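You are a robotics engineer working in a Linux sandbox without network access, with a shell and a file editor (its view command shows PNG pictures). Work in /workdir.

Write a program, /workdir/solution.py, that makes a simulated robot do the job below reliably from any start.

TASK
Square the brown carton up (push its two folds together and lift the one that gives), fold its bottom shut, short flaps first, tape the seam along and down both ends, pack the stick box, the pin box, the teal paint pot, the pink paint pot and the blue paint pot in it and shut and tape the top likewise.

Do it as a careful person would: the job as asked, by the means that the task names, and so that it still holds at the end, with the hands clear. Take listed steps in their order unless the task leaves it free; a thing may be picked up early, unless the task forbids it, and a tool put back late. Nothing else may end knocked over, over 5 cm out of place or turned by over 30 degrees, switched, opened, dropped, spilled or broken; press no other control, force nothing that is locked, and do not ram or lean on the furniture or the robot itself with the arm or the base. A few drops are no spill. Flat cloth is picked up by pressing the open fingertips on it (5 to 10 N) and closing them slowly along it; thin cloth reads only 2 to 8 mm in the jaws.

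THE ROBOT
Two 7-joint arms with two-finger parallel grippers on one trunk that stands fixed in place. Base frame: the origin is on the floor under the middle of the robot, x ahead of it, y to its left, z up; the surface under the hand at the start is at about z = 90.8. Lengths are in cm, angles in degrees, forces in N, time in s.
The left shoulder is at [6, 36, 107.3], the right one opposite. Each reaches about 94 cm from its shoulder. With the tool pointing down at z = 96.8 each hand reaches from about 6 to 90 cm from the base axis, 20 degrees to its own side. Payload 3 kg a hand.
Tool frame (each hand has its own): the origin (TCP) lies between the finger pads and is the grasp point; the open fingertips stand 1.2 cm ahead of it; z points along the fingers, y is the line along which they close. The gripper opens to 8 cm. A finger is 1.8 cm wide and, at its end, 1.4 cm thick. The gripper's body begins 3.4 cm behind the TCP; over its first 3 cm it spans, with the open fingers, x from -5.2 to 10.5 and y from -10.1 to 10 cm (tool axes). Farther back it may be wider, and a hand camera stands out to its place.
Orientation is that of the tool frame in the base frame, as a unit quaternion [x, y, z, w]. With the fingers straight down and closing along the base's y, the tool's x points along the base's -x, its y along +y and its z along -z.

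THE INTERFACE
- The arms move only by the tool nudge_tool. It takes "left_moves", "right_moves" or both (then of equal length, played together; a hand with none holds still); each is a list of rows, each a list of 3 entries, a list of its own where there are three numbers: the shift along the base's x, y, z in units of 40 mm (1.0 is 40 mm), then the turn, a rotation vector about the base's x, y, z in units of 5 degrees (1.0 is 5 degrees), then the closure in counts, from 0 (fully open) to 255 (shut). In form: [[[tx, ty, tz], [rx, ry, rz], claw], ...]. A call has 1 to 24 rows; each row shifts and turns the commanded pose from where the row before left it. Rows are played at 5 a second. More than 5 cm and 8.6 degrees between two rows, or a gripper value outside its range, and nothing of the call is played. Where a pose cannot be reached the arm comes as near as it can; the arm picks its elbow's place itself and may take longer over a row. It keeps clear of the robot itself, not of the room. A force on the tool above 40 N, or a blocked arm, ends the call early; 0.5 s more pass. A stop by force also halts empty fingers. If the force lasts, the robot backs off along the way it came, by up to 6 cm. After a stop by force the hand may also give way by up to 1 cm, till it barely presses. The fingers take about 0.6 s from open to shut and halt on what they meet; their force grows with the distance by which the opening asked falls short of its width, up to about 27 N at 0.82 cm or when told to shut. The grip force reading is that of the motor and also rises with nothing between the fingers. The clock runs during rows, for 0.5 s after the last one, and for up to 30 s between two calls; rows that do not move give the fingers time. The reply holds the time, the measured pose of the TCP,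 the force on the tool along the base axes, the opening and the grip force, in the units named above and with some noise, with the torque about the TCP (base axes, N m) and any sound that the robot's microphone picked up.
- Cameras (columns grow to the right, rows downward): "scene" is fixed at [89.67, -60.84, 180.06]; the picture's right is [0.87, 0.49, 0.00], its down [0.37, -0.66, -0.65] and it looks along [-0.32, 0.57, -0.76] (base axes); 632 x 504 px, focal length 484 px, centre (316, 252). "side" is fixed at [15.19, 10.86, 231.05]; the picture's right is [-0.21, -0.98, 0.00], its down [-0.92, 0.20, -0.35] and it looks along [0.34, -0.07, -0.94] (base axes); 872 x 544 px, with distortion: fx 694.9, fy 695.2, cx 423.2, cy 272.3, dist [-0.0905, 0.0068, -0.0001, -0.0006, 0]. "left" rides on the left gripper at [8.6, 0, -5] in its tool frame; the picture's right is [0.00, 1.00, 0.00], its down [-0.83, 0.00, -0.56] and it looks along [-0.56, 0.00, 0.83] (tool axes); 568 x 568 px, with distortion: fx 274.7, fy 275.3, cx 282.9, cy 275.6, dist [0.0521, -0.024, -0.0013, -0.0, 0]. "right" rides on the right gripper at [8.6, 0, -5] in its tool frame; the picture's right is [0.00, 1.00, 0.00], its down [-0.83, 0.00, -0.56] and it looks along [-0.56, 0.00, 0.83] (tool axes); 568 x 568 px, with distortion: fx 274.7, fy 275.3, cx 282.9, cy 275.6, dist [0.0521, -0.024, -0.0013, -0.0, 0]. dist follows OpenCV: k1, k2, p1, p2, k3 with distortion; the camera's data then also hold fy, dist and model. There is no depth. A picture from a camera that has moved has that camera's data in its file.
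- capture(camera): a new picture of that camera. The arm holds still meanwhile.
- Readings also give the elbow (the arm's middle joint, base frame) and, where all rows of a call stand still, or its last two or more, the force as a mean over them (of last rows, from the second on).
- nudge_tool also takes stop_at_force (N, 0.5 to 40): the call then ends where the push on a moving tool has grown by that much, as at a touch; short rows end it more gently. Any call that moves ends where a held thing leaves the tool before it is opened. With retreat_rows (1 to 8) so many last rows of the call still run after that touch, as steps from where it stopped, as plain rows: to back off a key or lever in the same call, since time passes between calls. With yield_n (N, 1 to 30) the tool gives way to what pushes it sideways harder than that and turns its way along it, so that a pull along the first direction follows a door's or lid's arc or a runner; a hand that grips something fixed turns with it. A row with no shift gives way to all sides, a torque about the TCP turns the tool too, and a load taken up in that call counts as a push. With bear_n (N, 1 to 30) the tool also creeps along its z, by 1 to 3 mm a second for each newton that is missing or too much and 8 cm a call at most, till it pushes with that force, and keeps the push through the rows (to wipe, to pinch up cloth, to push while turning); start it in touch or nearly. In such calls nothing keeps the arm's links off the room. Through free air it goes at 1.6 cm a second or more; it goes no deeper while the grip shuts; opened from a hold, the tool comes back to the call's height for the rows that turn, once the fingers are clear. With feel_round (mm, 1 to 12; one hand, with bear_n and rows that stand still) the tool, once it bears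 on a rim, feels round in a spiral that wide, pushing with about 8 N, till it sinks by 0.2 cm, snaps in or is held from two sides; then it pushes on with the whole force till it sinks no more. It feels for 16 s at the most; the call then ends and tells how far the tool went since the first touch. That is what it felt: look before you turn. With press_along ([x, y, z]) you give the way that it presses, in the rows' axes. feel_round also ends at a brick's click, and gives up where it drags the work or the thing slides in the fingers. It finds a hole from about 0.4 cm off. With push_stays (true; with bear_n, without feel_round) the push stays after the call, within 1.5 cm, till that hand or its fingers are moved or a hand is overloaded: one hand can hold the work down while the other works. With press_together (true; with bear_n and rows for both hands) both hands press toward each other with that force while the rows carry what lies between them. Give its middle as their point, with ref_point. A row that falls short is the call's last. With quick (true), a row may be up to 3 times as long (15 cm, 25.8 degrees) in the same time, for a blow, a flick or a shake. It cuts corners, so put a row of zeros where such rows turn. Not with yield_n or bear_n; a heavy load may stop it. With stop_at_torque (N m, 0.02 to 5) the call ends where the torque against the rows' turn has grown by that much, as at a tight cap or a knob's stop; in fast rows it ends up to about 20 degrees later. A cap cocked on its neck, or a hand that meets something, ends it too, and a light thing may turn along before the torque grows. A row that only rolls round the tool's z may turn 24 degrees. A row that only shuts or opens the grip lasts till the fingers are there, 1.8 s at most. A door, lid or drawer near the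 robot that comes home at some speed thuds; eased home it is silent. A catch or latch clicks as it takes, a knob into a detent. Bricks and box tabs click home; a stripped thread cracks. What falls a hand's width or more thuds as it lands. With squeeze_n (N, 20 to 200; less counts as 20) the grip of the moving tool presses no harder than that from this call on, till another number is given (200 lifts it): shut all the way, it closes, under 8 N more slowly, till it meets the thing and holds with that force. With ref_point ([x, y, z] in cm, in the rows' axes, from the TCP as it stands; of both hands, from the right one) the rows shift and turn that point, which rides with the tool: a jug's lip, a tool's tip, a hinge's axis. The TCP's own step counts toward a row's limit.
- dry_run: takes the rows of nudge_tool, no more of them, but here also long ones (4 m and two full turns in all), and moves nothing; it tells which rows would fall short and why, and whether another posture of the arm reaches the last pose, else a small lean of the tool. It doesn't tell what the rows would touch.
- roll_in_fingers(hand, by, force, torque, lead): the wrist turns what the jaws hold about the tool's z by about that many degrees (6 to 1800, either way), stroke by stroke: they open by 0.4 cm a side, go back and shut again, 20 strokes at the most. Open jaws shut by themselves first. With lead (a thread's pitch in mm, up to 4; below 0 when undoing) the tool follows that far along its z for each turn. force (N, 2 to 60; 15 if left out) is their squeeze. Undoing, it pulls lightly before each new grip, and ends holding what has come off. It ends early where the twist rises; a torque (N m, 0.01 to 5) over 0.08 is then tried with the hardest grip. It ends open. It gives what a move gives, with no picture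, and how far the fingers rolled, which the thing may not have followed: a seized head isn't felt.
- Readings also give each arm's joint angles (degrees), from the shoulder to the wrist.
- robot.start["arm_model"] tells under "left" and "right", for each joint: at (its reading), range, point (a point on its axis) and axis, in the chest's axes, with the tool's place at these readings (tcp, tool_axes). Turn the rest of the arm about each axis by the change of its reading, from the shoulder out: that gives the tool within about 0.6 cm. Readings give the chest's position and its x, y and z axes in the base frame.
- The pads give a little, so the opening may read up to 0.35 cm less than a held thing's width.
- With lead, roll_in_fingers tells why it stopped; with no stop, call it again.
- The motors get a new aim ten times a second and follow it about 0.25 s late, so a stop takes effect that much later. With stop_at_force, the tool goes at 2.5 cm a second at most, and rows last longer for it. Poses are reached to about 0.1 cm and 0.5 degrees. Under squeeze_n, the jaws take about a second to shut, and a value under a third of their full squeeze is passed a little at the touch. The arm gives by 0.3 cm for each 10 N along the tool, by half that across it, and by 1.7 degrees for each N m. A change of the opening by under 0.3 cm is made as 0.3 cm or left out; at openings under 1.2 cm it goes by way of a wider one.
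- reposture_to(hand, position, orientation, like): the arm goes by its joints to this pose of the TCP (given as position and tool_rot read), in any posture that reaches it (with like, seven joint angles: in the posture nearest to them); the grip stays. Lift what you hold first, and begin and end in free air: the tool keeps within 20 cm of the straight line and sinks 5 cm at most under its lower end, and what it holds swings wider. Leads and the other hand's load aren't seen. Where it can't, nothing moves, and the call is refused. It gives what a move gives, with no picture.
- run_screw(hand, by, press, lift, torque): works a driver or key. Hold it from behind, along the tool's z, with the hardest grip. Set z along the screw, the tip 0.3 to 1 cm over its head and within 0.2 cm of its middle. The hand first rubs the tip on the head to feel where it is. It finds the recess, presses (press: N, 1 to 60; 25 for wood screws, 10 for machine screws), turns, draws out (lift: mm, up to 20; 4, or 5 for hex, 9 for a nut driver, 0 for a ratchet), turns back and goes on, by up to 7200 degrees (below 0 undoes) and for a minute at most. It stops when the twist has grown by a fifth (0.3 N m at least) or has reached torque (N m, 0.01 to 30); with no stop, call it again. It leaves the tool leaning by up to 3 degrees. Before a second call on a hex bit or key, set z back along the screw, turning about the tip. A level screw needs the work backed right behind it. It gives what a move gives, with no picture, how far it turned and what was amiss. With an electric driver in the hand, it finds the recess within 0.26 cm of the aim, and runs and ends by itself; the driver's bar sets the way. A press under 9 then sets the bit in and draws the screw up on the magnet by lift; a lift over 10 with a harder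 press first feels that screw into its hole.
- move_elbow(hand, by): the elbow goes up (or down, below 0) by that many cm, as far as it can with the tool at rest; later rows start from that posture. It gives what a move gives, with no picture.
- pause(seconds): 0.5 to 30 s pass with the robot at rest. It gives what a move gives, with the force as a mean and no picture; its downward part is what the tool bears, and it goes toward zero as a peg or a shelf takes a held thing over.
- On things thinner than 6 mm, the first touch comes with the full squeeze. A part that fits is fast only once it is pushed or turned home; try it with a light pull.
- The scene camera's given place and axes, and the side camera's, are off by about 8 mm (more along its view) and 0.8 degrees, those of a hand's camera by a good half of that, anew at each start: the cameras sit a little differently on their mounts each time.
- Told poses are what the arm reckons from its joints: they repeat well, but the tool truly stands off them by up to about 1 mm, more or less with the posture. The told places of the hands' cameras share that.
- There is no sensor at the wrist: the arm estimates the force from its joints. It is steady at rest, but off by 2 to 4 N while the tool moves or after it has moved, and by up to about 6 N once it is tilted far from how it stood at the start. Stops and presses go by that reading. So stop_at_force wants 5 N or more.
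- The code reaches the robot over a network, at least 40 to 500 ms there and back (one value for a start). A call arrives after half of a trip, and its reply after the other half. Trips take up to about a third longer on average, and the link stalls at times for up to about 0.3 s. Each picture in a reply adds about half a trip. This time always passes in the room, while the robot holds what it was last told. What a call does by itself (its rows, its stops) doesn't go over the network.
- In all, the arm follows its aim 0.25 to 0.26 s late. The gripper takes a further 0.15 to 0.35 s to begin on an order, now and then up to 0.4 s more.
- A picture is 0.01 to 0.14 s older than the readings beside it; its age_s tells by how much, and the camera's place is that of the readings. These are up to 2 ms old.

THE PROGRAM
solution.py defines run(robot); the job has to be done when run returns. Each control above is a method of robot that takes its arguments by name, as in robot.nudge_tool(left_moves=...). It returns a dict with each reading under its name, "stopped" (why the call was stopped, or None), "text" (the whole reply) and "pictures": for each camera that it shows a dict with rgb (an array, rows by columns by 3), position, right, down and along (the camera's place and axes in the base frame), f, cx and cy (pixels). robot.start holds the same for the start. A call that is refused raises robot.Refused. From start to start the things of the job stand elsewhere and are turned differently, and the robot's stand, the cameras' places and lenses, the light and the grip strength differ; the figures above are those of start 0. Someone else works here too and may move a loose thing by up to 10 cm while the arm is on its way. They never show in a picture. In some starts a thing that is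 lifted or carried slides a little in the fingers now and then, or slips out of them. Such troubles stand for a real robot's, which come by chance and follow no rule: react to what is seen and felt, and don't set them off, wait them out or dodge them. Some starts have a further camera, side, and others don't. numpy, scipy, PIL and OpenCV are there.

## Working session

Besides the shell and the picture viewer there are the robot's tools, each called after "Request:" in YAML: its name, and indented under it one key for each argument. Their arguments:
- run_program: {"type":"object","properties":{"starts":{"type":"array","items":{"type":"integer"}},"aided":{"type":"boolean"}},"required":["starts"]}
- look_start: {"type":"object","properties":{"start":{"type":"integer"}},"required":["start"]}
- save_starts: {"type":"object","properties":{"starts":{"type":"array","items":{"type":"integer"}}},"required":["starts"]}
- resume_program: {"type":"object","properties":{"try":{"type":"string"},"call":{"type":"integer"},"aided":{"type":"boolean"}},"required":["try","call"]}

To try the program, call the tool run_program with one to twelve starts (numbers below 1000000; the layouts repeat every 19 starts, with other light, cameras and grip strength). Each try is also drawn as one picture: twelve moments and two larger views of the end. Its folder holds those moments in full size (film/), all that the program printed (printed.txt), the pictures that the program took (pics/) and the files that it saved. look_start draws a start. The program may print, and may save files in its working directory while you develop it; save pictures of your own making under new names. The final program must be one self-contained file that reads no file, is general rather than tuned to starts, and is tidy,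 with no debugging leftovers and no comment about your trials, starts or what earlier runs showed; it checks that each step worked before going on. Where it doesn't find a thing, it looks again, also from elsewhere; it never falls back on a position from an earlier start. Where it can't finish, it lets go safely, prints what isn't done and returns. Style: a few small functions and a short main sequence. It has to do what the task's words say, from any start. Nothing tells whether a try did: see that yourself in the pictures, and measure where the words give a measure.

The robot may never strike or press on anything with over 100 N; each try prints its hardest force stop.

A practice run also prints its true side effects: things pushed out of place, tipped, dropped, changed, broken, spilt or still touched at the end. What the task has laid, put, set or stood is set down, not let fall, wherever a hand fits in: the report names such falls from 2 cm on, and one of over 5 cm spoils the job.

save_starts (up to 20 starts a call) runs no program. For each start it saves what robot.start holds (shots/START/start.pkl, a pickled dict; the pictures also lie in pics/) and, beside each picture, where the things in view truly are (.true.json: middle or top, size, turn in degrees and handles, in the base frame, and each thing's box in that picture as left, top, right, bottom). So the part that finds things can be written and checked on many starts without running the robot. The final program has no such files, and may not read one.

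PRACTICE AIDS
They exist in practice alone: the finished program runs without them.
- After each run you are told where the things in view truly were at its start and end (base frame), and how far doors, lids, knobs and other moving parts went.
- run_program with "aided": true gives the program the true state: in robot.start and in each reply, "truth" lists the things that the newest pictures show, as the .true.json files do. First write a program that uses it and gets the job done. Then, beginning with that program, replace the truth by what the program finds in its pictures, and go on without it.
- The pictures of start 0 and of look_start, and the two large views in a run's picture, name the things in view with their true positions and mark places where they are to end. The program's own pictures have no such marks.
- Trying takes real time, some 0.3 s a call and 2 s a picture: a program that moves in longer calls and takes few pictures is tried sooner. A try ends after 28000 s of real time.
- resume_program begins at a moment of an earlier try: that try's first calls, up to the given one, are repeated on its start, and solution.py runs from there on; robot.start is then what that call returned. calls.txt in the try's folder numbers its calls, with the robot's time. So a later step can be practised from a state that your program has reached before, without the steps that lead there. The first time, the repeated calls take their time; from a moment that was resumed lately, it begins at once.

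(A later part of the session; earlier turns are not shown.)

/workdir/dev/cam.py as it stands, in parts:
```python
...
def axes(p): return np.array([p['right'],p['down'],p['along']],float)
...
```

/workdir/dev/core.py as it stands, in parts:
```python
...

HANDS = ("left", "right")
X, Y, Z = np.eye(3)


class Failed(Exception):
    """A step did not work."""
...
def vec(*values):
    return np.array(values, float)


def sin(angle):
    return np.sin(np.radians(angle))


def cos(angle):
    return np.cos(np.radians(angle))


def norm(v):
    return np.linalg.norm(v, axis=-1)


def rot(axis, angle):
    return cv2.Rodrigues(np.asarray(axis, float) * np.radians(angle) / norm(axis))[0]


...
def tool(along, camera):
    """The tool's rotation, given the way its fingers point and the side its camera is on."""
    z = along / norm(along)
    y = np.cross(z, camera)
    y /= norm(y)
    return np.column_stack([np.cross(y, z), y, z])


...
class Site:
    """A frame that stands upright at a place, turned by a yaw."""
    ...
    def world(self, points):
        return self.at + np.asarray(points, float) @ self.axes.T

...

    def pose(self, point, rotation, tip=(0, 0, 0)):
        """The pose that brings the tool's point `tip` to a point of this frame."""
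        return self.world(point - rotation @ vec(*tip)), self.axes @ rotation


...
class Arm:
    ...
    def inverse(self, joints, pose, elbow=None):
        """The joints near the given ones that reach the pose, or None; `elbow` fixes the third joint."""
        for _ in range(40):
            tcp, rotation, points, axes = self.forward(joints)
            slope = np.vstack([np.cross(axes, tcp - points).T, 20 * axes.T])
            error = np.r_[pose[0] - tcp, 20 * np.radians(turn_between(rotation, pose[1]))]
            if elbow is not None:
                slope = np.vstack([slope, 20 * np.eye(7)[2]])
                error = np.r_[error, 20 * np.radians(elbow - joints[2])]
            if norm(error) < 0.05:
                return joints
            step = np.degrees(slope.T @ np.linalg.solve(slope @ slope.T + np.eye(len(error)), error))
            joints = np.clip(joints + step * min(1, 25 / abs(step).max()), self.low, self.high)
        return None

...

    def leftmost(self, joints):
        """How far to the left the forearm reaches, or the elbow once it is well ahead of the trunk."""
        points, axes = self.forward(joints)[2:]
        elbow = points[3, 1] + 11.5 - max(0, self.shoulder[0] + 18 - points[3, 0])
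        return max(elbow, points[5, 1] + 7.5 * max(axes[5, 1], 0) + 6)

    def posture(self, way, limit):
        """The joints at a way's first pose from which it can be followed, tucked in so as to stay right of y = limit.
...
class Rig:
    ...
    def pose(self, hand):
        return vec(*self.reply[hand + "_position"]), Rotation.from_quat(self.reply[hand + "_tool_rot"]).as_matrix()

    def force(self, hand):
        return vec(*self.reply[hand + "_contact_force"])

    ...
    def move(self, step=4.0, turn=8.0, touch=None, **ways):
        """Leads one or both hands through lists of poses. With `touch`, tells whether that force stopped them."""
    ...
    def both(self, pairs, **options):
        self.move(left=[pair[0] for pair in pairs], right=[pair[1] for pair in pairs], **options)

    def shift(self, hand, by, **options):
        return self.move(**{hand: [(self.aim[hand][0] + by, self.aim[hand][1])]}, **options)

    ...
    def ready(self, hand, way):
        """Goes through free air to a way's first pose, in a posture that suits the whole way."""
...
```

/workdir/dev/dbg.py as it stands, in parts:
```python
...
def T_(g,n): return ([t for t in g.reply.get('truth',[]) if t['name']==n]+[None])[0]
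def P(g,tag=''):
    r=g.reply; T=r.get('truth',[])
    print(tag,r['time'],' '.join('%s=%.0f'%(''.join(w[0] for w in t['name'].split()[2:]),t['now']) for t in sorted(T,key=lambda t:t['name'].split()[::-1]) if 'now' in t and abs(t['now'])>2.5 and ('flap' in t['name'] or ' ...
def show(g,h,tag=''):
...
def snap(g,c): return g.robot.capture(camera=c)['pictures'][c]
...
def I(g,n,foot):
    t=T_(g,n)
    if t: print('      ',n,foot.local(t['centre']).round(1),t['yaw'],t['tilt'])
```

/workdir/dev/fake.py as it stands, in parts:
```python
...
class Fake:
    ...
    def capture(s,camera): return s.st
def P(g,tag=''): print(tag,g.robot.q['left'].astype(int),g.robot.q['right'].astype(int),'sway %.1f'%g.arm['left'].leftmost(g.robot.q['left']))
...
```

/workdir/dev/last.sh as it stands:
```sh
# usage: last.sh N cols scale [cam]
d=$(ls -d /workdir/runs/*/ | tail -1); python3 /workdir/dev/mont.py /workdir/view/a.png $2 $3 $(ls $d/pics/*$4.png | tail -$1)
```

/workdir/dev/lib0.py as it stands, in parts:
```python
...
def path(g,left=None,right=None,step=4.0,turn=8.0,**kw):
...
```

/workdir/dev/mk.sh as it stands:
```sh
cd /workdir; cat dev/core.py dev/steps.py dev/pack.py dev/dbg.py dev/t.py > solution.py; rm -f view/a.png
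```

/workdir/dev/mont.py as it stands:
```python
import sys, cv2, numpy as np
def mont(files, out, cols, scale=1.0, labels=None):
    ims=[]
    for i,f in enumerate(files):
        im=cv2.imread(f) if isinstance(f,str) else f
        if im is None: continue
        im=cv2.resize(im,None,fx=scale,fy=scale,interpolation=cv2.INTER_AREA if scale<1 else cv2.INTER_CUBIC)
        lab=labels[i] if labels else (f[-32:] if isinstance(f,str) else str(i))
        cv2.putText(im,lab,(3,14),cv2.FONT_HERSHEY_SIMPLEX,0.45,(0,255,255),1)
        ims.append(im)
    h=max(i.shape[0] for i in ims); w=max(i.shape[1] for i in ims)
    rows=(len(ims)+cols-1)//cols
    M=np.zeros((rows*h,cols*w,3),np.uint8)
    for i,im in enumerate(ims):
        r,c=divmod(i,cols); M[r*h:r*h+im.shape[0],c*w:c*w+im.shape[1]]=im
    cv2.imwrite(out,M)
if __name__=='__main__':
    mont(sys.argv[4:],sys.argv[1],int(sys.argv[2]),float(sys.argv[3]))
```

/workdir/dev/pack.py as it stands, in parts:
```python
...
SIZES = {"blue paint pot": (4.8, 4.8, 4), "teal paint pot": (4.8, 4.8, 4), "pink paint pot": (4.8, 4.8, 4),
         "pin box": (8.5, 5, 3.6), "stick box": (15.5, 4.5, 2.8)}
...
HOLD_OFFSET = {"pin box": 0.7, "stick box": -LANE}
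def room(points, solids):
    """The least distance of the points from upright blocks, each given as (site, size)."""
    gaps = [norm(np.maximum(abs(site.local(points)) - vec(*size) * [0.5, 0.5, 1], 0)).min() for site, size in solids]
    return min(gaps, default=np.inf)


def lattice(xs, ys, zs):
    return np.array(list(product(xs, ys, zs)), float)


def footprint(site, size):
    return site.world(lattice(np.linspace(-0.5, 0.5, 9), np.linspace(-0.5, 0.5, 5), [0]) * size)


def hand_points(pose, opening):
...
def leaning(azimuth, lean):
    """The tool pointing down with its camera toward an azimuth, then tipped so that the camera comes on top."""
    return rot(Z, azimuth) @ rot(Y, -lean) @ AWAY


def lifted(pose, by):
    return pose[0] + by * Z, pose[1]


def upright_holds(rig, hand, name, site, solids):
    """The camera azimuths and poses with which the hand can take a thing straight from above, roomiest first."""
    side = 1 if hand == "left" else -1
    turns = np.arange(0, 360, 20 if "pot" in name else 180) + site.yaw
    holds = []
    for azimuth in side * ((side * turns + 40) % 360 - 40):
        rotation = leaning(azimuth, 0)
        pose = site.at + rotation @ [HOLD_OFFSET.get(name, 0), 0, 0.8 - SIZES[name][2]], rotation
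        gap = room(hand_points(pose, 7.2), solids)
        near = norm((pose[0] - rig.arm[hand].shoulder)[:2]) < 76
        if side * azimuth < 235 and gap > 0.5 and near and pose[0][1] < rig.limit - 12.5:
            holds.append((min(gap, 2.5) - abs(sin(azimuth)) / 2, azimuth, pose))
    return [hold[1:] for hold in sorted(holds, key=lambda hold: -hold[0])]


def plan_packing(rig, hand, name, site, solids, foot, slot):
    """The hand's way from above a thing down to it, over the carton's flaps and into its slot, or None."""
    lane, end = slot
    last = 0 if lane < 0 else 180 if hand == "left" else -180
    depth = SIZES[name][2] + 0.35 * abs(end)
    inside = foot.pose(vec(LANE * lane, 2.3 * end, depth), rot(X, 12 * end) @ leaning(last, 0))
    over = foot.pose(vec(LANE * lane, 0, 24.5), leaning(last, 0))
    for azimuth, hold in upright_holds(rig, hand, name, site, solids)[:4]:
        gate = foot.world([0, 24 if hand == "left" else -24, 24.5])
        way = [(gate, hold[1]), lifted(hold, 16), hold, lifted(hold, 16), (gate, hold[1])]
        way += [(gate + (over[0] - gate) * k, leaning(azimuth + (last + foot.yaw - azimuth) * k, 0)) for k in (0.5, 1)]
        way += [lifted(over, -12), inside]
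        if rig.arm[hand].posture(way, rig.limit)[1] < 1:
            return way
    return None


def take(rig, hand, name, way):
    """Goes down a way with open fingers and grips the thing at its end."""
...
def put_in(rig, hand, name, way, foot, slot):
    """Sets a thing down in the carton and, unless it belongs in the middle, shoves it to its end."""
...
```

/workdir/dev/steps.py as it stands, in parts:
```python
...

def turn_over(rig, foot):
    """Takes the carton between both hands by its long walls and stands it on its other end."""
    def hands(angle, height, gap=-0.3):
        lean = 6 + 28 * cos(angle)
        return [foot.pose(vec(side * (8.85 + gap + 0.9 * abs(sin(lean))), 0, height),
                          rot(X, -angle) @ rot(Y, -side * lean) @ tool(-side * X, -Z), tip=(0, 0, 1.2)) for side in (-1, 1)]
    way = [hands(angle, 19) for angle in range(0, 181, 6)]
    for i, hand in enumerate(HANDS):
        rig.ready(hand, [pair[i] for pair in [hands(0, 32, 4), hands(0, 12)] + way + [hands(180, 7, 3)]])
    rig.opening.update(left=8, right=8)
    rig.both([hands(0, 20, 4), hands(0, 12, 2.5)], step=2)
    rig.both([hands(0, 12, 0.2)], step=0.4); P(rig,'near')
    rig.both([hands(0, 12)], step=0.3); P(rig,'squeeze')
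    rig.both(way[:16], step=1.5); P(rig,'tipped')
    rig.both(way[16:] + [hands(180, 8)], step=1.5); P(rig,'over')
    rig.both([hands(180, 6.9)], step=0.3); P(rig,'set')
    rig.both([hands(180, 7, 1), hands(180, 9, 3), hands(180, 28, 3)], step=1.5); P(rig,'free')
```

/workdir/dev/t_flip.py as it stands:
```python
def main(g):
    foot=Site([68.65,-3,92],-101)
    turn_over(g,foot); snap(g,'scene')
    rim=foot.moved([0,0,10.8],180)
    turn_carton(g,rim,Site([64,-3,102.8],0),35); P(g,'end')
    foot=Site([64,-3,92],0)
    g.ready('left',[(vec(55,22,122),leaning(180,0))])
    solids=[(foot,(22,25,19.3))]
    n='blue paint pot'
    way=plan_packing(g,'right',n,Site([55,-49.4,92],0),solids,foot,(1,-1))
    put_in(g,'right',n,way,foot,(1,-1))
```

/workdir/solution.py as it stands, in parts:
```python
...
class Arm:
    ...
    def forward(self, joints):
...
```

```bash
cd /workdir; cat > dev/t.py <<'E'
def main(g):
    foot=Site([68.65,-3,92],-101)
    def hands(lean, height, gap=-0.3):
        return [foot.pose(vec(side * (8.85 + gap + 0.9 * abs(sin(lean))), 0, height),
                          rot(Y, -side * lean) @ tool(-side * X, -Z), tip=(0, 0, 1.2)) for side in (-1, 1)]
    g.aim=dict(zip(HANDS,hands(34,12,.2)))
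    def Q(t): c=T_(g,'brown carton'); print(t,c['centre'][2],c['tilt'],g.force('left'),g.force('right'),end=' | ')
    for lean,op,gap in ((34,8,-.5),(34,8,-.5),(34,8,-1.2),(15,8,-.5),(0,8,-.5),(34,0,-.5),(34,4,-.5)):
        g.opening.update(left=op,right=op)
        g.both([hands(lean,13,.5)],step=.3,turn=4)
        g.both([hands(lean,13,gap)],step=.3); Q((lean,op))
        g.both([hands(lean,16,gap)],step=.5); Q('up'); print()
        if lean==0: snap(g,'scene'); snap(g,'left')
        g.both([hands(lean,13,gap),hands(lean,13,.5)],step=.5)
E
sh dev/mk.sh
```

```text
(no output)
```

Request:
resume_program:
  try: "041_start6"
  call: 141
  aided: true

```text
start 6: the program ran to its end; ended at 358 s after 30 calls; force stops 0; side effects: none; picture: runs/043_start6/film.png
truly, at the start (base frame, cm): brown carton middle [71.6, -4.2, 92.2], turned -90.0 degrees; stick box middle [86.7, 21.0, 93.4], turned 1.0 degrees; brown carton inside top [67.1, -4.2, 100.8], turned -90.0 degrees; pin box middle [69.1, 33.3, 93.8], turned -5.0 degrees; teal paint pot middle [91.1, 13.1, 94.0], turned -58.0 degrees; pink paint pot middle [90.3, 0.0, 94.0], turned -87.0 degrees; blue paint pot middle [55.0, -49.4, 94.0], turned 129.0 degrees; brown carton right bottom flap middle [62.6, -24.7, 92.5], turned to -0.0 degrees (shut 90.0, open 0.0); brown carton back bottom flap middle [62.2, -21.2, 93.2], turned to 0.0 degrees (shut 90.0, open 0.0); brown carton right wall middle [71.6, -24.8, 92.5], turned to 2.0 degrees (shut 90.0, open 0.0); brown carton back wall middle [71.6, -21.2, 93.2], turned to 178.0 degrees (shut 90.0, open 0.0); brown carton right top flap middle [80.6, -24.7, 92.5], turned to -0.0 degrees (shut 90.0, open 0.0); brown carton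 back top flap middle [80.9, -21.2, 93.2], turned to 0.0 degrees (shut 90.0, open 0.0); blue tape gun middle [76.9, -47.7, 94.9], turned 8.0 degrees; brown carton front bottom flap middle [62.2, -4.2, 92.2], turned to 0.0 degrees (shut 90.0, open 0.0); brown carton left bottom flap middle [62.6, -0.7, 92.9], turned to 0.0 degrees (shut 90.0, open 0.0)
truly, at the end (base frame, cm): brown carton middle [66.4, -11.3, 105.6], turned -11.0 degrees; stick box middle [86.7, 21.0, 93.4], turned 1.0 degrees; brown carton inside top [68.0, -2.8, 110.1], turned -11.0 degrees; teal paint pot middle [91.1, 13.1, 94.0], turned -58.0 degrees; pink paint pot middle [90.3, 0.0, 94.0], turned -87.0 degrees; blue paint pot middle [55.0, -49.4, 94.0], turned 129.0 degrees; brown carton back wall middle [70.2, 5.6, 105.6], turned to 91.9 degrees (shut 90.0, open 0.0); brown carton back bottom flap middle [69.4, 1.4, 110.7], turned to 90.2 degrees (shut 90.0, open 0.0); brown carton front bottom flap middle [67.2, -7.1, 110.7], turned to 90.2 degrees (shut 90.0, open 0.0); brown carton front top flap middle [66.4, -11.3, 96.3], turned to 0.6 degrees (shut 90.0, open 0.0); brown carton back top flap middle [70.2, 5.5, 96.3], turned to 1.1 degrees (shut 90.0, open 0.0); brown carton right bottom flap middle [76.1, -4.2, 110.3], turned to 89.9 degrees (shut 90.0, open 0.0); brown carton left bottom flap middle [60.6, -1.5, 110.3], turned to 89.9 degrees (shut 90.0, open 0.0); brown carton right wall middle [80.3, -5.2, 105.6], turned to 88.1 degrees (shut 90.0, open 0.0); brown carton left wall middle [56.3, -0.5, 105.6], turned to 88.1 degrees (shut 90.0, open 0.0); brown carton right top flap middle [80.3, -5.2, 96.7], turned to -0.0 degrees (shut 90.0, open 0.0)
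truly, parts that move: brown carton right bottom flap turns from 90 (shut) to 0 (open) degrees: -0 at the start, -0 to 90 on the way, 89.9 at the end; brown carton back bottom flap turns from 90 (shut) to 0 (open) degrees: 0 at the start, 0 to 90.3 on the way, 90.2 at the end; brown carton right wall turns from 90 (shut) to 0 (open) degrees: 2 at the start, 2 to 88.1 on the way, 88.1 at the end; brown carton back wall turns from 90 (shut) to 0 (open) degrees: 178 at the start, 91.9 to 178 on the way, 91.9 at the end; brown carton right top flap turns from 90 (shut) to 0 (open) degrees: -0 at the start, -0 to -0 on the way, -0 at the end; brown carton back top flap turns from 90 (shut) to 0 (open) degrees: 0 at the start, 0 to 1.7 on the way, 1.1 at the end; brown carton front bottom flap turns from 90 (shut) to 0 (open) degrees: 0 at the start, 0 to 90.3 on the way, 90.2 at the end; brown carton left bottom flap turns from 90 (shut) to 0 (open) degrees: 0 at the start, 0 to 90 on the way, 89.9 at the end
(34, 8) 105.6 90 [2.8 9.8 0.9] [ -1.7 -11.3  -2.7] | up 105.6 90 [ 3.6  8.9 -0.2] [  1.  -11.7  -2.6] | 
(34, 8) 105.6 90 [3.  9.2 0.6] [ -1.3 -11.8  -2.5] | up 105.6 90 [2.8 9.8 0.4] [ -1.1 -12.   -3.8] | 
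(34, 8) 105.6 90 [ 5.2 21.1  0.9] [ -3.5 -22.3  -2.5] | up 105.6 90 [ 6.  20.5  1.2] [ -2.9 -22.2  -3.9] | 
(15, 8) 105.6 90 [ 3.8 10.3  1. ] [ -2.1 -13.6  -2.7] | up 108.6 90 [ 3.  10.2  0.6] [ -1.1 -12.3  -2.9] | 
(0, 8) 105.6 90 [ 3.7 10.2  1.6] [ -0.8 -13.9  -0.6] | up 108.6 90 [ 3.3 10.3  0.6] [ -0.8 -13.5  -4.7] | 
(34, 0) 105.6 90 [ 1.8 10.   0.9] [ -1.  -11.6  -2. ] | up 105.6 90 [2.9 9.  0.3] [ -0.6 -12.1  -2. ] | 
(34, 4) 105.6 90 [ 3.3 11.8  1.3] [ -0.4 -13.1  -1.7] | up 105.6 90 [ 3.  10.1  0.3] [ -1.4 -12.7  -3. ] |
```

```bash
cd /workdir
python3 - <<'E'
s=open('dev/steps.py').read()
s=s[:s.index('def turn_over')]+'''def turn_over(rig, foot):
    """Takes the carton between both hands by its long walls and stands it on its other end."""
    def hands(angle, height, gap=-0.45):
        lean = 17.5 * cos(angle) - 2.5
        return [foot.pose(vec(side * (8.85 + gap + 0.9 * abs(sin(lean))), 0, height),
                          rot(X, -angle) @ rot(Y, -side * lean) @ tool(-side * X, -Z), tip=(0, 0, 1.2)) for side in (-1, 1)]
    way = [hands(angle, 19.5) for angle in range(0, 181, 6)]
    leave = [hands(180, 7.5, 1), hands(180, 10, 2.5), hands(180, 26, 2.5)]
    for i, hand in enumerate(HANDS):
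        rig.ready(hand, [pair[i] for pair in [hands(0, 34, 2), hands(0, 11.5, 2)] + way + leave])
    rig.opening.update(left=8, right=8)
    rig.both([hands(0, 11.5, 2)], step=2)
    rig.both([hands(0, 11.5)], step=0.4); P(rig,'squeeze')
    rig.both(way[:16], step=1.5); P(rig,'tipped')
    rig.both(way[16:] + [hands(180, 8.5)], step=1.5); P(rig,'over')
    rig.both([hands(180, 7.4)], step=0.3); P(rig,'set')
    rig.both(leave, step=1.5); P(rig,'free')
'''
open('dev/steps.py','w').write(s)
s=open('dev/dbg.py').read()
s=s.replace("abs(t['now'])>2.5 and","2.5<abs(t['now']) and abs(t['now']-90)>2 and")
open('dev/dbg.py','w').write(s)
E
cp dev/t_flip.py dev/t.py; sh dev/mk.sh; python3 dev/fake.py | head -7
```

```text
   repo left [  43   38  -59   74  104  111 -101]
   repo right [   4    2    0  106   80   71 -105]
squeeze [  46   49  -54   88  106  107 -122] [   5   17    1  115   90   66 -130] sway 34.8
tipped [ 40  40 -45  90 111 108 -29] [  2  13   3 117 102  75 -42] sway 35.7
over [ 41  45 -45  88  96  98  54] [  4  19   4 115  87  61  49] sway 34.3
set [ 41  46 -44  88  96  98  54] [  4  20   4 115  87  61  48] sway 34.3
free [ 40  35 -49  79  92 104  69] [  2   4   1 111  77  67  68] sway 38.1
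```

Request:
resume_program:
  try: "038_start6"
  call: 137
  aided: true

```text
start 6: the program ran to its end; ended at 314 s after 6 calls; force stops 1, the hardest at 50 N; side effects: none; picture: runs/044_start6/film.png
truly, at the start (base frame, cm): brown carton middle [71.6, -4.2, 92.2], turned -90.0 degrees; stick box middle [86.7, 21.0, 93.4], turned 1.0 degrees; brown carton inside top [67.1, -4.2, 100.8], turned -90.0 degrees; pin box middle [69.1, 33.3, 93.8], turned -5.0 degrees; teal paint pot middle [91.1, 13.1, 94.0], turned -58.0 degrees; pink paint pot middle [90.3, 0.0, 94.0], turned -87.0 degrees; blue paint pot middle [55.0, -49.4, 94.0], turned 129.0 degrees; brown carton right bottom flap middle [62.6, -24.7, 92.5], turned to -0.0 degrees (shut 90.0, open 0.0); brown carton back bottom flap middle [62.2, -21.2, 93.2], turned to 0.0 degrees (shut 90.0, open 0.0); brown carton right wall middle [71.6, -24.8, 92.5], turned to 2.0 degrees (shut 90.0, open 0.0); brown carton back wall middle [71.6, -21.2, 93.2], turned to 178.0 degrees (shut 90.0, open 0.0); brown carton right top flap middle [80.6, -24.7, 92.5], turned to -0.0 degrees (shut 90.0, open 0.0); brown carton back top flap middle [80.9, -21.2, 93.2], turned to 0.0 degrees (shut 90.0, open 0.0); blue tape gun middle [76.9, -47.7, 94.9], turned 8.0 degrees; brown carton front bottom flap middle [62.2, -4.2, 92.2], turned to 0.0 degrees (shut 90.0, open 0.0); brown carton left bottom flap middle [62.6, -0.7, 92.9], turned to 0.0 degrees (shut 90.0, open 0.0)
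truly, at the end (base frame, cm): brown carton middle [68.3, -10.9, 97.2], turned 174.0 degrees; stick box middle [86.7, 21.0, 93.4], turned 1.0 degrees; pin box middle [69.1, 33.3, 93.8], turned -5.0 degrees; teal paint pot middle [91.1, 13.1, 94.0], turned -58.0 degrees; pink paint pot middle [90.3, 0.0, 94.0], turned -87.0 degrees; blue paint pot middle [55.0, -49.4, 94.0], turned 129.0 degrees; brown carton front top flap middle [68.3, -10.8, 106.6], turned to 1.2 degrees (shut 90.0, open 0.0); brown carton back top flap middle [69.4, 4.7, 106.3], turned to 23.2 degrees (shut 90.0, open 0.0); brown carton back wall middle [69.6, 6.4, 97.2], turned to 91.9 degrees (shut 90.0, open 0.0); brown carton left top flap middle [81.0, -3.6, 106.2], turned to -0.0 degrees (shut 90.0, open 0.0); brown carton right top flap middle [56.8, -1.0, 106.2], turned to 0.0 degrees (shut 90.0, open 0.0); brown carton front bottom flap middle [68.7, -6.6, 92.2], turned to 90.2 degrees (shut 90.0, open 0.0); brown carton right wall middle [56.8, -1.0, 97.2], turned to 88.1 degrees (shut 90.0, open 0.0); brown carton back bottom flap middle [69.1, 2.1, 92.2], turned to 90.2 degrees (shut 90.0, open 0.0); brown carton left wall middle [81.0, -3.6, 97.2], turned to 88.1 degrees (shut 90.0, open 0.0); brown carton right bottom flap middle [61.1, -1.3, 92.6], turned to 90.0 degrees (shut 90.0, open 0.0)
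truly, parts that move: brown carton right bottom flap turns from 90 (shut) to 0 (open) degrees: -0 at the start, -0 to 90 on the way, 90 at the end; brown carton back bottom flap turns from 90 (shut) to 0 (open) degrees: 0 at the start, 0 to 90.3 on the way, 90.2 at the end; brown carton right wall turns from 90 (shut) to 0 (open) degrees: 2 at the start, 2 to 88.1 on the way, 88.1 at the end; brown carton back wall turns from 90 (shut) to 0 (open) degrees: 178 at the start, 91.9 to 178 on the way, 91.9 at the end; brown carton right top flap turns from 90 (shut) to 0 (open) degrees: -0 at the start, -0 to -0 on the way, 0 at the end; brown carton back top flap turns from 90 (shut) to 0 (open) degrees: 0 at the start, 0 to 23.2 on the way, 23.2 at the end; brown carton front bottom flap turns from 90 (shut) to 0 (open) degrees: 0 at the start, 0 to 90.3 on the way, 90.2 at the end; brown carton left bottom flap turns from 90 (shut) to 0 (open) degrees: 0 at the start, 0 to 90 on the way, 90 at the end
squeeze 304.9  (66.5, -11.4, 105.6, -11.0, 90) [2.5, 8.7, -0.4] [-1.9, -10.9, -0.6] 7.98 8.0 
tipped 309.9  (69.4, -11.9, 112.1, 159.0, 90) [2.1, 7.9, 2.8] [0.3, -10.1, -3.2] 8.0 8.0 
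FAILED the arm was stopped: stopped in row 19 (left hand): the force on the tool passed its limit at 50 N (the readings are from after the stop); the commanded pose is now the measured one [('main', 515), ('turn_over', 381), ('both', 198)]
 314.2 btf=23 (68.3, -10.9, 97.2, 174.0, 90) [1.7, -1.1, 0.9] [1.8, -2.8, -1.4] 8.0 8.0 
 l p [70.54, 6.43, 111.78] aim [ 70.54   6.43 111.78] T [-0.12, 0.23, -0.43] q [40, 36, -43, 85, 92, 98, 59]
 r p [66.71, -12.69, 109.78] aim [ 66.71 -12.69 109.78] T [0.2, 0.07, 0.02] q [2, 11, 5, 114, 82, 62, 59]
```

```bash
cd /workdir; sh dev/last.sh 3 3 0.65
```

```text
ls: cannot access '/workdir/runs/044_start6//pics/*.png': No such file or directory
Traceback (most recent call last):
  File "/workdir/dev/mont.py", line 18, in <module>
    mont(sys.argv[4:],sys.argv[1],int(sys.argv[2]),float(sys.argv[3]))
    ~~~~^^^^^^^^^^^^^^^^^^^^^^^^^^^^^^^^^^^^^^^^^^^^^^^^^^^^^^^^^^^^^^
  File "/workdir/dev/mont.py", line 11, in mont
    h=max(i.shape[0] for i in ims); w=max(i.shape[1] for i in ims)
ValueError: max() iterable argument is empty
```

View /workdir/view/a.png

```text
The path /workdir/view/a.png does not exist. Please provide a valid path.
```

```bash
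cd /workdir; cat > /tmp/k.py <<'E'
import sys; sys.path.insert(0,'/workdir/dev')
from fake import *
from solution import *
F=Fake()
for h,q in (('left',[40,36,-43,85,92,98,59]),('left',[41,46,-44,88,96,98,54]),('right',[2,11,5,114,82,62,59])):
    t,R,P,A=F.arm[h].forward(q); print(h,t.round(),'elbow',P[3].round(),A[3].round(2),'wrist',P[5].round(1),A[5].round(2),'p7',P[6].round())
E
python3 /tmp/k.py; ls runs/044_start6/film | tail -3; python3 dev/mont.py view/a.png 1 1.3 $(ls runs/044_start6/film/*|tail -1)
```

```text
left [ 71.   7. 112.] elbow [ 28.  25. 129.] [0.05 0.91 0.4 ] wrist [ 66.2  26.2 122.6] [-0.37  0.36 -0.86] p7 [ 73.  16. 116.]
left [ 71.   7. 100.] elbow [ 30.  23. 125.] [0.11 0.86 0.5 ] wrist [ 66.9  25.7 111.9] [-0.52  0.39 -0.76] p7 [ 72.  16. 103.]
right [ 67. -14. 110.] elbow [ 20. -35. 137.] [-0.12  0.99  0.02] wrist [ 56.  -30.2 121.5] [0.55 0.19 0.81] p7 [ 65. -24. 114.]
09_314s.png
10_314s.png
11_314s.png
```

View /workdir/view/a.png

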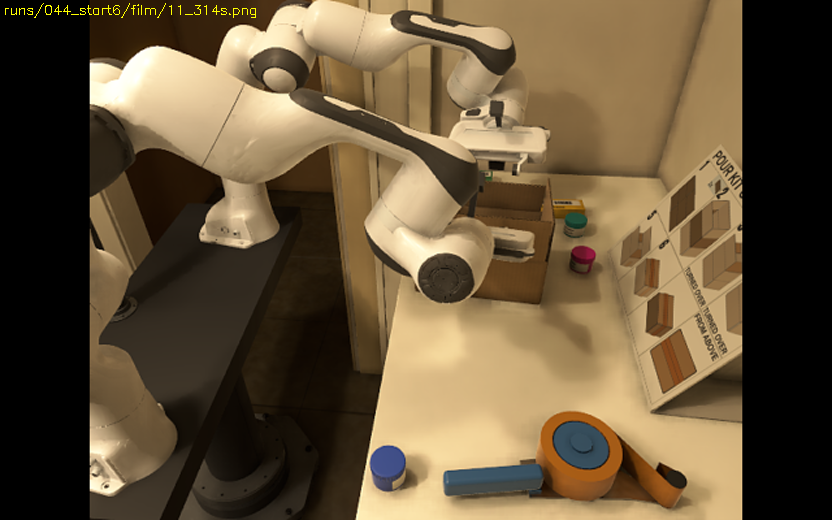

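```bash
cd /workdir
python3 - <<'E'
s=open('dev/core.py').read()
s=s.replace("points[5, 1] + 7.5 * max(axes[5, 1], 0) + 6)","points[5, 1] + 7.5 * max(-axes[5, 1], 0) + 6, points[6, 1] + 7)")
open('dev/core.py','w').write(s)
s=open('dev/steps.py').read()
s=s.replace("lean = 17.5 * cos(angle) - 2.5","lean = 10 * cos(angle)")
open('dev/steps.py','w').write(s)
s=open('dev/pack.py').read()
s=s.replace("gap = room(hand_points(pose, 7.2), solids)","points = hand_points(pose, 7.2)\n        gap = min(room(points, solids), rig.limit - points[:, 1].max())").replace(" and pose[0][1] < rig.limit - 12.5","")
open('dev/pack.py','w').write(s)
E
sh dev/mk.sh; python3 dev/fake.py | head -7
```

```text
   repo left [  43   38  -59   76  109  113 -102]
   repo right [   3    2    0  108   85   72 -108]
squeeze [  45   50  -54   88  111  111 -122] [   4   19    1  115   94   70 -134] sway 33.2
tipped [ 40  42 -45  88 111 111 -28] [  2  14   2 115 100  77 -41] sway 35.5
over [ 38  47 -42  87 103 104  53] [  3  22   3 115  95  69  42] sway 34.7
set [ 38  48 -41  87 104 104  52] [  3  23   3 115  95  70  41] sway 34.6
free [ 38  36 -47  82 100 107  67] [  1   6   1 113  88  72  61] sway 37.9
```

Request:
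resume_program:
  try: "038_start6"
  call: 137
  aided: true

```text
start 6: the program ran to its end; ended at 364 s after 23 calls; force stops 0; side effects: none; picture: runs/045_start6/film.png
truly, at the start (base frame, cm): brown carton middle [71.6, -4.2, 92.2], turned -90.0 degrees; stick box middle [86.7, 21.0, 93.4], turned 1.0 degrees; brown carton inside top [67.1, -4.2, 100.8], turned -90.0 degrees; pin box middle [69.1, 33.3, 93.8], turned -5.0 degrees; teal paint pot middle [91.1, 13.1, 94.0], turned -58.0 degrees; pink paint pot middle [90.3, 0.0, 94.0], turned -87.0 degrees; blue paint pot middle [55.0, -49.4, 94.0], turned 129.0 degrees; brown carton right bottom flap middle [62.6, -24.7, 92.5], turned to -0.0 degrees (shut 90.0, open 0.0); brown carton back bottom flap middle [62.2, -21.2, 93.2], turned to 0.0 degrees (shut 90.0, open 0.0); brown carton right wall middle [71.6, -24.8, 92.5], turned to 2.0 degrees (shut 90.0, open 0.0); brown carton back wall middle [71.6, -21.2, 93.2], turned to 178.0 degrees (shut 90.0, open 0.0); brown carton right top flap middle [80.6, -24.7, 92.5], turned to -0.0 degrees (shut 90.0, open 0.0); brown carton back top flap middle [80.9, -21.2, 93.2], turned to 0.0 degrees (shut 90.0, open 0.0); blue tape gun middle [76.9, -47.7, 94.9], turned 8.0 degrees; brown carton front bottom flap middle [62.2, -4.2, 92.2], turned to 0.0 degrees (shut 90.0, open 0.0); brown carton left bottom flap middle [62.6, -0.7, 92.9], turned to 0.0 degrees (shut 90.0, open 0.0)
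truly, at the end (base frame, cm): brown carton middle [55.2, -3.8, 97.2], turned 90.0 degrees; stick box middle [86.7, 21.0, 93.4], turned 1.0 degrees; teal paint pot middle [91.1, 13.1, 94.0], turned -58.0 degrees; pink paint pot middle [90.3, 0.0, 94.0], turned -87.0 degrees; blue paint pot middle [55.1, -49.4, 94.0], turned 129.0 degrees; brown carton right top flap middle [63.8, 8.7, 106.2], turned to -0.0 degrees (shut 90.0, open 0.0); blue tape gun middle [77.5, -47.7, 94.9], turned 8.0 degrees; brown carton right wall middle [63.8, 8.7, 97.2], turned to 88.1 degrees (shut 90.0, open 0.0); brown carton front top flap middle [54.5, -3.8, 106.6], turned to -9.3 degrees (shut 90.0, open 0.0); brown carton back top flap middle [73.2, -3.2, 106.6], turned to -9.1 degrees (shut 90.0, open 0.0); brown carton left top flap middle [63.9, -15.6, 106.2], turned to 0.0 degrees (shut 90.0, open 0.0); brown carton right bottom flap middle [64.0, 4.4, 92.6], turned to 89.9 degrees (shut 90.0, open 0.0); brown carton left wall middle [63.9, -15.6, 97.2], turned to 88.1 degrees (shut 90.0, open 0.0); brown carton back wall middle [72.6, -3.2, 97.2], turned to 91.9 degrees (shut 90.0, open 0.0); brown carton front bottom flap middle [59.5, -3.8, 92.2], turned to 90.2 degrees (shut 90.0, open 0.0); brown carton left bottom flap middle [63.8, -11.3, 92.6], turned to 89.9 degrees (shut 90.0, open 0.0)
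truly, parts that move: brown carton right bottom flap turns from 90 (shut) to 0 (open) degrees: -0 at the start, -0 to 90 on the way, 89.9 at the end; brown carton back bottom flap turns from 90 (shut) to 0 (open) degrees: 0 at the start, 0 to 90.3 on the way, 90.2 at the end; brown carton right wall turns from 90 (shut) to 0 (open) degrees: 2 at the start, 2 to 88.1 on the way, 88.1 at the end; brown carton back wall turns from 90 (shut) to 0 (open) degrees: 178 at the start, 91.9 to 178 on the way, 91.9 at the end; brown carton right top flap turns from 90 (shut) to 0 (open) degrees: -0 at the start, -0 to -0 on the way, -0 at the end; brown carton back top flap turns from 90 (shut) to 0 (open) degrees: 0 at the start, -33.1 to 1.7 on the way, -9.1 at the end; brown carton front bottom flap turns from 90 (shut) to 0 (open) degrees: 0 at the start, 0 to 90.3 on the way, 90.2 at the end; brown carton left bottom flap turns from 90 (shut) to 0 (open) degrees: 0 at the start, 0 to 90 on the way, 89.9 at the end
squeeze 305.6  (66.4, -11.4, 105.6, -11.0, 90) [3.1, 8.3, 1.8] [-1.0, -10.4, -1.9] 8.0 8.0 
tipped 310.6  (69.3, -11.9, 112.1, -48.0, 90) [2.5, 7.5, 0.1] [0.9, -9.3, -3.1] 8.0 8.0 
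over 316.0  (67.8, -11.6, 98.1, 169.0, 90) [3.5, 6.9, 1.2] [-2.2, -8.6, -2.8] 8.0 8.0 
set 317.5  (67.8, -11.6, 97.2, 169.0, 90) [1.9, 6.6, 5.4] [-0.6, -8.2, 2.9] 8.0 8.0 
free 321.1  (67.8, -11.6, 97.2, 169.0, 90) [1.9, 0.3, 0.5] [1.5, -2.9, -1.9] 8.0 8.0 
pinched 335.6  (67.7, -11.7, 97.2, 169.0, 90) [0.3, 0.2, 0.0] [1.5, 0.1, -1.8] 0.35 0.35 
flared 337.9 btf=-33 ftf=-33 (67.7, -11.7, 97.2, 169.0, 90) [0.9, 1.0, 2.9] [4.2, -1.2, 1.5] 0.35 0.35 
turned 343.2 btf=-8 ftf=-8 (55.3, -3.8, 97.2, 90.0, 90) [1.4, 0.7, 1.3] [-0.3, -2.6, -1.6] 0.35 0.35 
end 347.4 btf=-9 ftf=-9 (55.2, -3.8, 97.2, 90.0, 90) [0.6, -0.5, -1.2] [0.7, -1.4, -2.5] 4.95 5.01 
took blue paint pot 361.9 btf=-9 ftf=-9 (55.2, -3.8, 97.2, 90.0, 90) [0.0, 0.0, -0.7] [1.4, -0.2, -1.1] 4.95 4.78 
FAILED stopped in row 4 (right hand): the held thing left the tool; the commanded pose is now the measured one [('main', 524), ('put_in', 476), ('move', 191)]
 363.4 btf=-9 ftf=-9 (55.2, -3.8, 97.2, 90.0, 90) [-0.3, 0.2, -0.6] [-0.1, -0.2, -2.1] 4.95 3.8 
 l p [55.03, 21.98, 122.02] aim [ 55.  22. 122.] T [0.01, 0.0, -0.12] q [19, -9, -3, 107, 0, 82, 16]
 r p [54.95, -49.41, 103.37] aim [ 54.95 -49.41 103.37] T [-0.06, -0.16, -0.03] q [-2, -4, -13, 129, -1, 54, -194]
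```

```bash
cd /workdir; sh dev/last.sh 3 3 0.65
```

```text
(no output)
```

View /workdir/view/a.png

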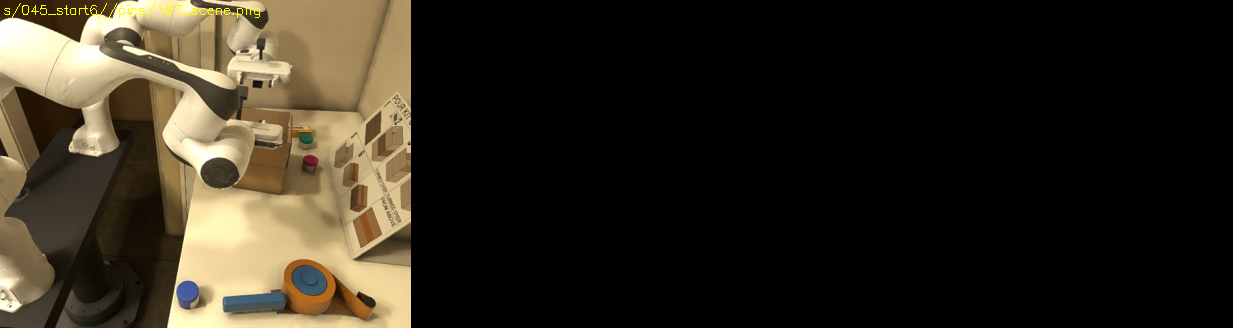

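```bash
cd /workdir
tail -7 runs/045_start6/calls.txt
python3 - <<'E'
s=open('dev/core.py').read()
s=s.replace("points, axes = self.forward(joints)[2:]","tcp, rotation, points, axes = self.forward(joints)").replace("points[6, 1] + 7)","tcp[1] - 22 * rotation[1, 2] + 6)")
s=s.replace('''    def leftmost(''','''    def spans(self, pose):
        """A quick test of whether the wrist would be within the arm's length."""
        offset = (self.shoulder - pose[0]) @ pose[1]
        return np.hypot(norm(offset[:2]) - 8.8, offset[2] + 21) < 70.5

    def leftmost(''')
open('dev/core.py','w').write(s)
s=open('dev/pack.py').read()
a=s.index('def upright_holds'); b=s.index('def plan_packing')
s=s[:a]+'''def wound(hand, azimuths):
    """Those of the camera azimuths that the hand's wrist can turn to, counted as the wrist winds."""
    side = SIDE[hand]
    return [side * turn for turn in (side * np.asarray(azimuths) + 40) % 360 - 40 if turn < 235]


def leeway(rig, hand, pose, opening, solids):
    """How much room the hand has at a pose; none where it is out of reach."""
    points = hand_points(pose, opening)
    return rig.arm[hand].spans(pose) * min(room(points, solids), rig.limit - points[:, 1].max())


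def upright_holds(rig, hand, name, site, solids):
    """The camera azimuths and poses with which the hand can take a thing straight from above, roomiest first."""
    holds = []
    for azimuth in wound(hand, np.arange(0, 360, 30) if "pot" in name else [site.yaw, site.yaw + 180]):
        rotation = leaning(azimuth, 0)
        pose = site.at + rotation @ [HOLD_OFFSET.get(name, 0), 0, 0.8 - SIZES[name][2]], rotation
        gap = leeway(rig, hand, pose, 7.2, solids)
        if gap > 0.6 and rig.arm[hand].spans(lifted(pose, 8)):
            holds.append((min(gap, 3) - abs(sin(azimuth)) / 2, azimuth, pose))
    return sorted(holds, key=lambda hold: -hold[0])


def gate(hand, foot, azimuth):
    """The pose high beside the carton where the hand turns, and where it begins and ends each errand."""
    return foot.world([0, 21 * SIDE[hand], 25]), leaning(azimuth, 0)


def parking_spots(rig, hand, name, site, solids):
    """Free spots for a thing, first the near ones from which it can be taken upright."""
    def bearing(point):
        return np.degrees(np.arctan2(*(point - rig.arm[hand].shoulder)[1::-1]))
    spots = []
    for at in lattice(range(64, 83, 3), SIDE[hand] * np.arange(12, 62, 2.5), site.at[2:]):
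        spot = Site(at, site.yaw + bearing(at) - bearing(site.at))
        outline = footprint(spot, SIZES[name])
        if norm(at - site.at) > 2 and room(outline, solids) > 2 and outline[:, 1].max() < rig.limit - 1:
            ease = max((hold[0] for hold in upright_holds(rig, hand, name, spot, solids)), default=-1)
            spots.append((norm(at - site.at) - 10 * ease, spot))
    return [spot for _, spot in sorted(spots, key=lambda entry: entry[0])]


def plan_parking(rig, hand, name, site, solids, foot, keep_free=()):
    """The hand's way to carry a pot, or to slide a box under its fingertips, to a better spot; or None."""
    size, carried = SIZES[name], "pot" in name

    def hold(place, azimuth, lean):
        rotation = leaning(azimuth - site.yaw, lean)
        if carried:
            return place.pose(2.8 * Z, rotation)
        return place.pose((size[2] - 0.4) * Z, rotation, tip=(-0.9 * np.sign(lean), 0, 1.2))

    def clear(place, grip):
        return leeway(rig, hand, hold(place, *grip), 7.2 * carried, solids)

    grips = [grip for grip in product(wound(hand, range(0, 360, 15)), (0, -15, 15, 30, 45, 58)) if clear(site, grip) > 0.5]
    grips.sort(key=lambda grip: abs(grip[1]) / 20 - min(clear(site, grip), 3))
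    tries = 0
    for spot in parking_spots(rig, hand, name, site, [*solids, *keep_free]):
        places = [spot] if carried else [site.toward(spot, k) for k in np.linspace(0.15, 1, 7)]
        if min(room(footprint(place, size), solids) for place in places) < 0.7:
            continue
        for grip in [grip for grip in grips if all(clear(place, grip) > 0.8 for place in places)][:10]:
            start, end, home = hold(site, *grip), hold(spot, *grip), gate(hand, foot, grip[0])
            way = [home, lifted(start, 7), start, end, lifted(end, 12), home]
            if rig.arm[hand].posture(way, rig.limit)[1] < 1:
                return way
            tries += 1
            if tries > 40:
                return None
    return None


def park(rig, hand, name, way):
    rig.ready(hand, way)
    if "pot" in name:
        take(rig, hand, name, way[:3])
        rig.move(**{hand: [lifted(way[2], 6.5), lifted(way[3], 6.5), lifted(way[3], 1)]}, step=1.5, turn=4)
        rig.move(**{hand: way[3:4]}, step=0.3)
        rig.grip(**{hand: 6.5})
    else:
        rig.opening[hand] = 0
        rig.move(**{hand: [way[1], lifted(way[2], 1.5)]}, step=2.5)
        rig.move(**{hand: way[2:4]}, step=0.6, turn=2)
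    rig.move(**{hand: way[4:]}, step=2.5); P(rig,'parked %s %s'%(name,way[3][0].round(1))); I(rig,name,Site([0,0,0],0))


'''+s[b:]
s=s.replace('''    for azimuth, hold in upright_holds(rig, hand, name, site, solids)[:4]:
        gate = foot.world([0, 24 if hand == "left" else -24, 24.5])
        way = [(gate, hold[1]), lifted(hold, 16), hold, lifted(hold, 16), (gate, hold[1])]
        way += [(gate + (over[0] - gate) * k, leaning(azimuth + (last + foot.yaw - azimuth) * k, 0)) for k in (0.5, 1)]
''','''    for _, azimuth, hold in upright_holds(rig, hand, name, site, solids)[:4]:
        home = gate(hand, foot, azimuth)
        high = next(lifted(hold, z) for z in (20, 16, 12, 8) if rig.arm[hand].spans(lifted(hold, z)))
        way = [home, high, hold, high, home]
        way += [(home[0] + (over[0] - home[0]) * k, leaning(azimuth + (last + foot.yaw - azimuth) * k, 0)) for k in (0.5, 1)]
''').replace('last = 0 if lane < 0 else 180 if hand == "left" else -180','last = 180 * SIDE[hand] * (lane > 0)')
s+='''

def pack(rig, bench, foot):
    """Packs the five things: the small ones in the corners, then the stick box across the middle."""
    slots = [(1, -1), (-1, -1), (1, 1), (-1, 1), (1, 0)]
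    carton = [(foot, (20.5, 25, 19.3))]
    for _ in range(20):
        names = [name for name in SIZES if name in bench.things and (name != "stick box" or len(slots) == 1)]
        errands = [("left" if bench.things[name].at[1] > foot.at[1] else "right", name, bench.things[name],
                    bench.solids(name) + carton) for name in names]
        for hand, name, site, solids in errands:
            way = plan_packing(rig, hand, name, site, solids, foot, slots[0])
            if way:
                break
        try:
            if way:
                put_in(rig, hand, name, way, foot, slots[0])
                del bench.things[name], slots[0]
            else:
                for hand, name, site, solids in errands:
                    way = plan_parking(rig, hand, name, site, solids, foot)
                    if way:
                        break
                else:
                    raise Failed("can't get at the " + ", the ".join(names))
                park(rig, hand, name, way)
        except Slipped as e:
            print(e)
            rig.opening[hand] = 7.2
            rig.shift(hand, 4 * Z)
        rig.move(**{hand: [(gate(hand, foot, 0)[0] + [-4, 5 * SIDE[hand], 2], rig.aim[hand][1])]})
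        if not slots:
            return
        bench.update()
'''
open('dev/pack.py','w').write(s)
s=open('dev/core.py').read()
s=s.replace('HANDS = ("left", "right")\n','HANDS = ("left", "right")\nSIDE = {"left": 1, "right": -1}\n')
s=s.replace('''    def pose(self, point, rot''','''    def toward(self, other, share):
        return Site(self.at + (other.at - self.at) * share, self.yaw + (other.yaw - self.yaw) * share)

    def pose(self, point, rot''')
open('dev/core.py','w').write(s)
E
cat > dev/t.py <<'E'
class B:
    def __init__(s,g):
        s.g=g; s.things={n:Site([x,y,92],a) for n,(x,y,a) in zip(SIZES,[(55,-49.4,0),(91.1,13.1,0),(90.3,0,0),(69.1,33.3,-5),(86.7,21,1)])}
    def update(s):
        for c in ('scene','side'):
          for t in s.g.robot.capture(camera=c).get('truth',[]):
            if t['name'] in s.things: s.things[t['name']]=Site([*t['centre'][:2],92],t['yaw'])
    def solids(s,but): return [(t,SIZES[n]) for n,t in s.things.items() if n!=but]
def main(g):
    pack(g,B(g),Site([63.9,-3.5,92],0))
E
sh dev/mk.sh; time python3 dev/fake.py | grep -v "^over\|^half\|^behind" | head -30
```

```text
154 347.4 s nudge_tool
155 350.6 s reposture_to
156 354.6 s reposture_to
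157 357.9 s nudge_tool
158 359.7 s nudge_tool
159 361.9 s nudge_tool
160 363.4 s nudge_tool
   repo right [  11    4    0   97    0   77 -168]
took blue paint pot [  2  -9   4 107   0  81   7] [  -1    3  -14  134    1   42 -196] sway 36.0
in [  2  -9   4 107   0  81   7] [36 32 -9 87 -5 65 30] sway 36.0
pushed [  2  -9   4 107   0  81   7] [32 30 -6 92  3 57 25] sway 36.0
   repo left [  36    8  -20   93    3   78 -119]
parked pin box [66.6 26.7 96.6] [  40    9  -24   93    3   78 -119] [ 22  -3 -15 105  -1  78   7] sway 35.8
   repo left [  36    8  -20   93    3   78 -119]
parked pin box [66.6 26.7 96.6] [  40    9  -24   93    3   78 -119] [ 22  -3 -15 105  -1  78   7] sway 35.8
   repo left [  36    8  -20   93    3   78 -119]
parked pin box [66.6 26.7 96.6] [  40    9  -24   93    3   78 -119] [ 22  -3 -15 105  -1  78   7] sway 35.8
   repo left [  36    8  -20   93    3   78 -119]
parked pin box [66.6 26.7 96.6] [  40    9  -24   93    3   78 -119] [ 22  -3 -15 105  -1  78   7] sway 35.8
   repo left [  36    8  -20   93    3   78 -119]
parked pin box [66.6 26.7 96.6] [  40    9  -24   93    3   78 -119] [ 22  -3 -15 105  -1  78   7] sway 35.8
   repo left [  36    8  -20   93    3   78 -119]
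parked pin box [66.6 26.7 96.6] [  40    9  -24   93    3   78 -119] [ 22  -3 -15 105  -1  78   7] sway 35.8
   repo left [  36    8  -20   93    3   78 -119]
parked pin box [66.6 26.7 96.6] [  40    9  -24   93    3   78 -119] [ 22  -3 -15 105  -1  78   7] sway 35.8
   repo left [  36    8  -20   93    3   78 -119]
parked pin box [66.6 26.7 96.6] [  40    9  -24   93    3   78 -119] [ 22  -3 -15 105  -1  78   7] sway 35.8
   repo left [  36    8  -20   93    3   78 -119]
parked pin box [66.6 26.7 96.6] [  40    9  -24   93    3   78 -119] [ 22  -3 -15 105  -1  78   7] sway 35.8
   repo left [  36    8  -20   93    3   78 -119]
parked pin box [66.6 26.7 96.6] [  40    9  -24   93    3   78 -119] [ 22  -3 -15 105  -1  78   7] sway 35.8
   repo left [  36    8  -20   93    3   78 -119]
parked pin box [66.6 26.7 96.6] [  40    9  -24   93    3   78 -119] [ 22  -3 -15 105  -1  78   7] sway 35.8
   repo left [  36    8  -20   93    3   78 -119]
parked pin box [66.6 26.7 96.6] [  40    9  -24   93    3   78 -119] [ 22  -3 -15 105  -1  78   7] sway 35.8
   repo left [  36    8  -20   93    3   78 -119]
parked pin box [66.6 26.7 96.6] [  40    9  -24   93    3   78 -119] [ 22  -3 -15 105  -1  78   7] sway 35.8
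real	0m5.246s
user	0m5.212s
sys	0m0.088s
```

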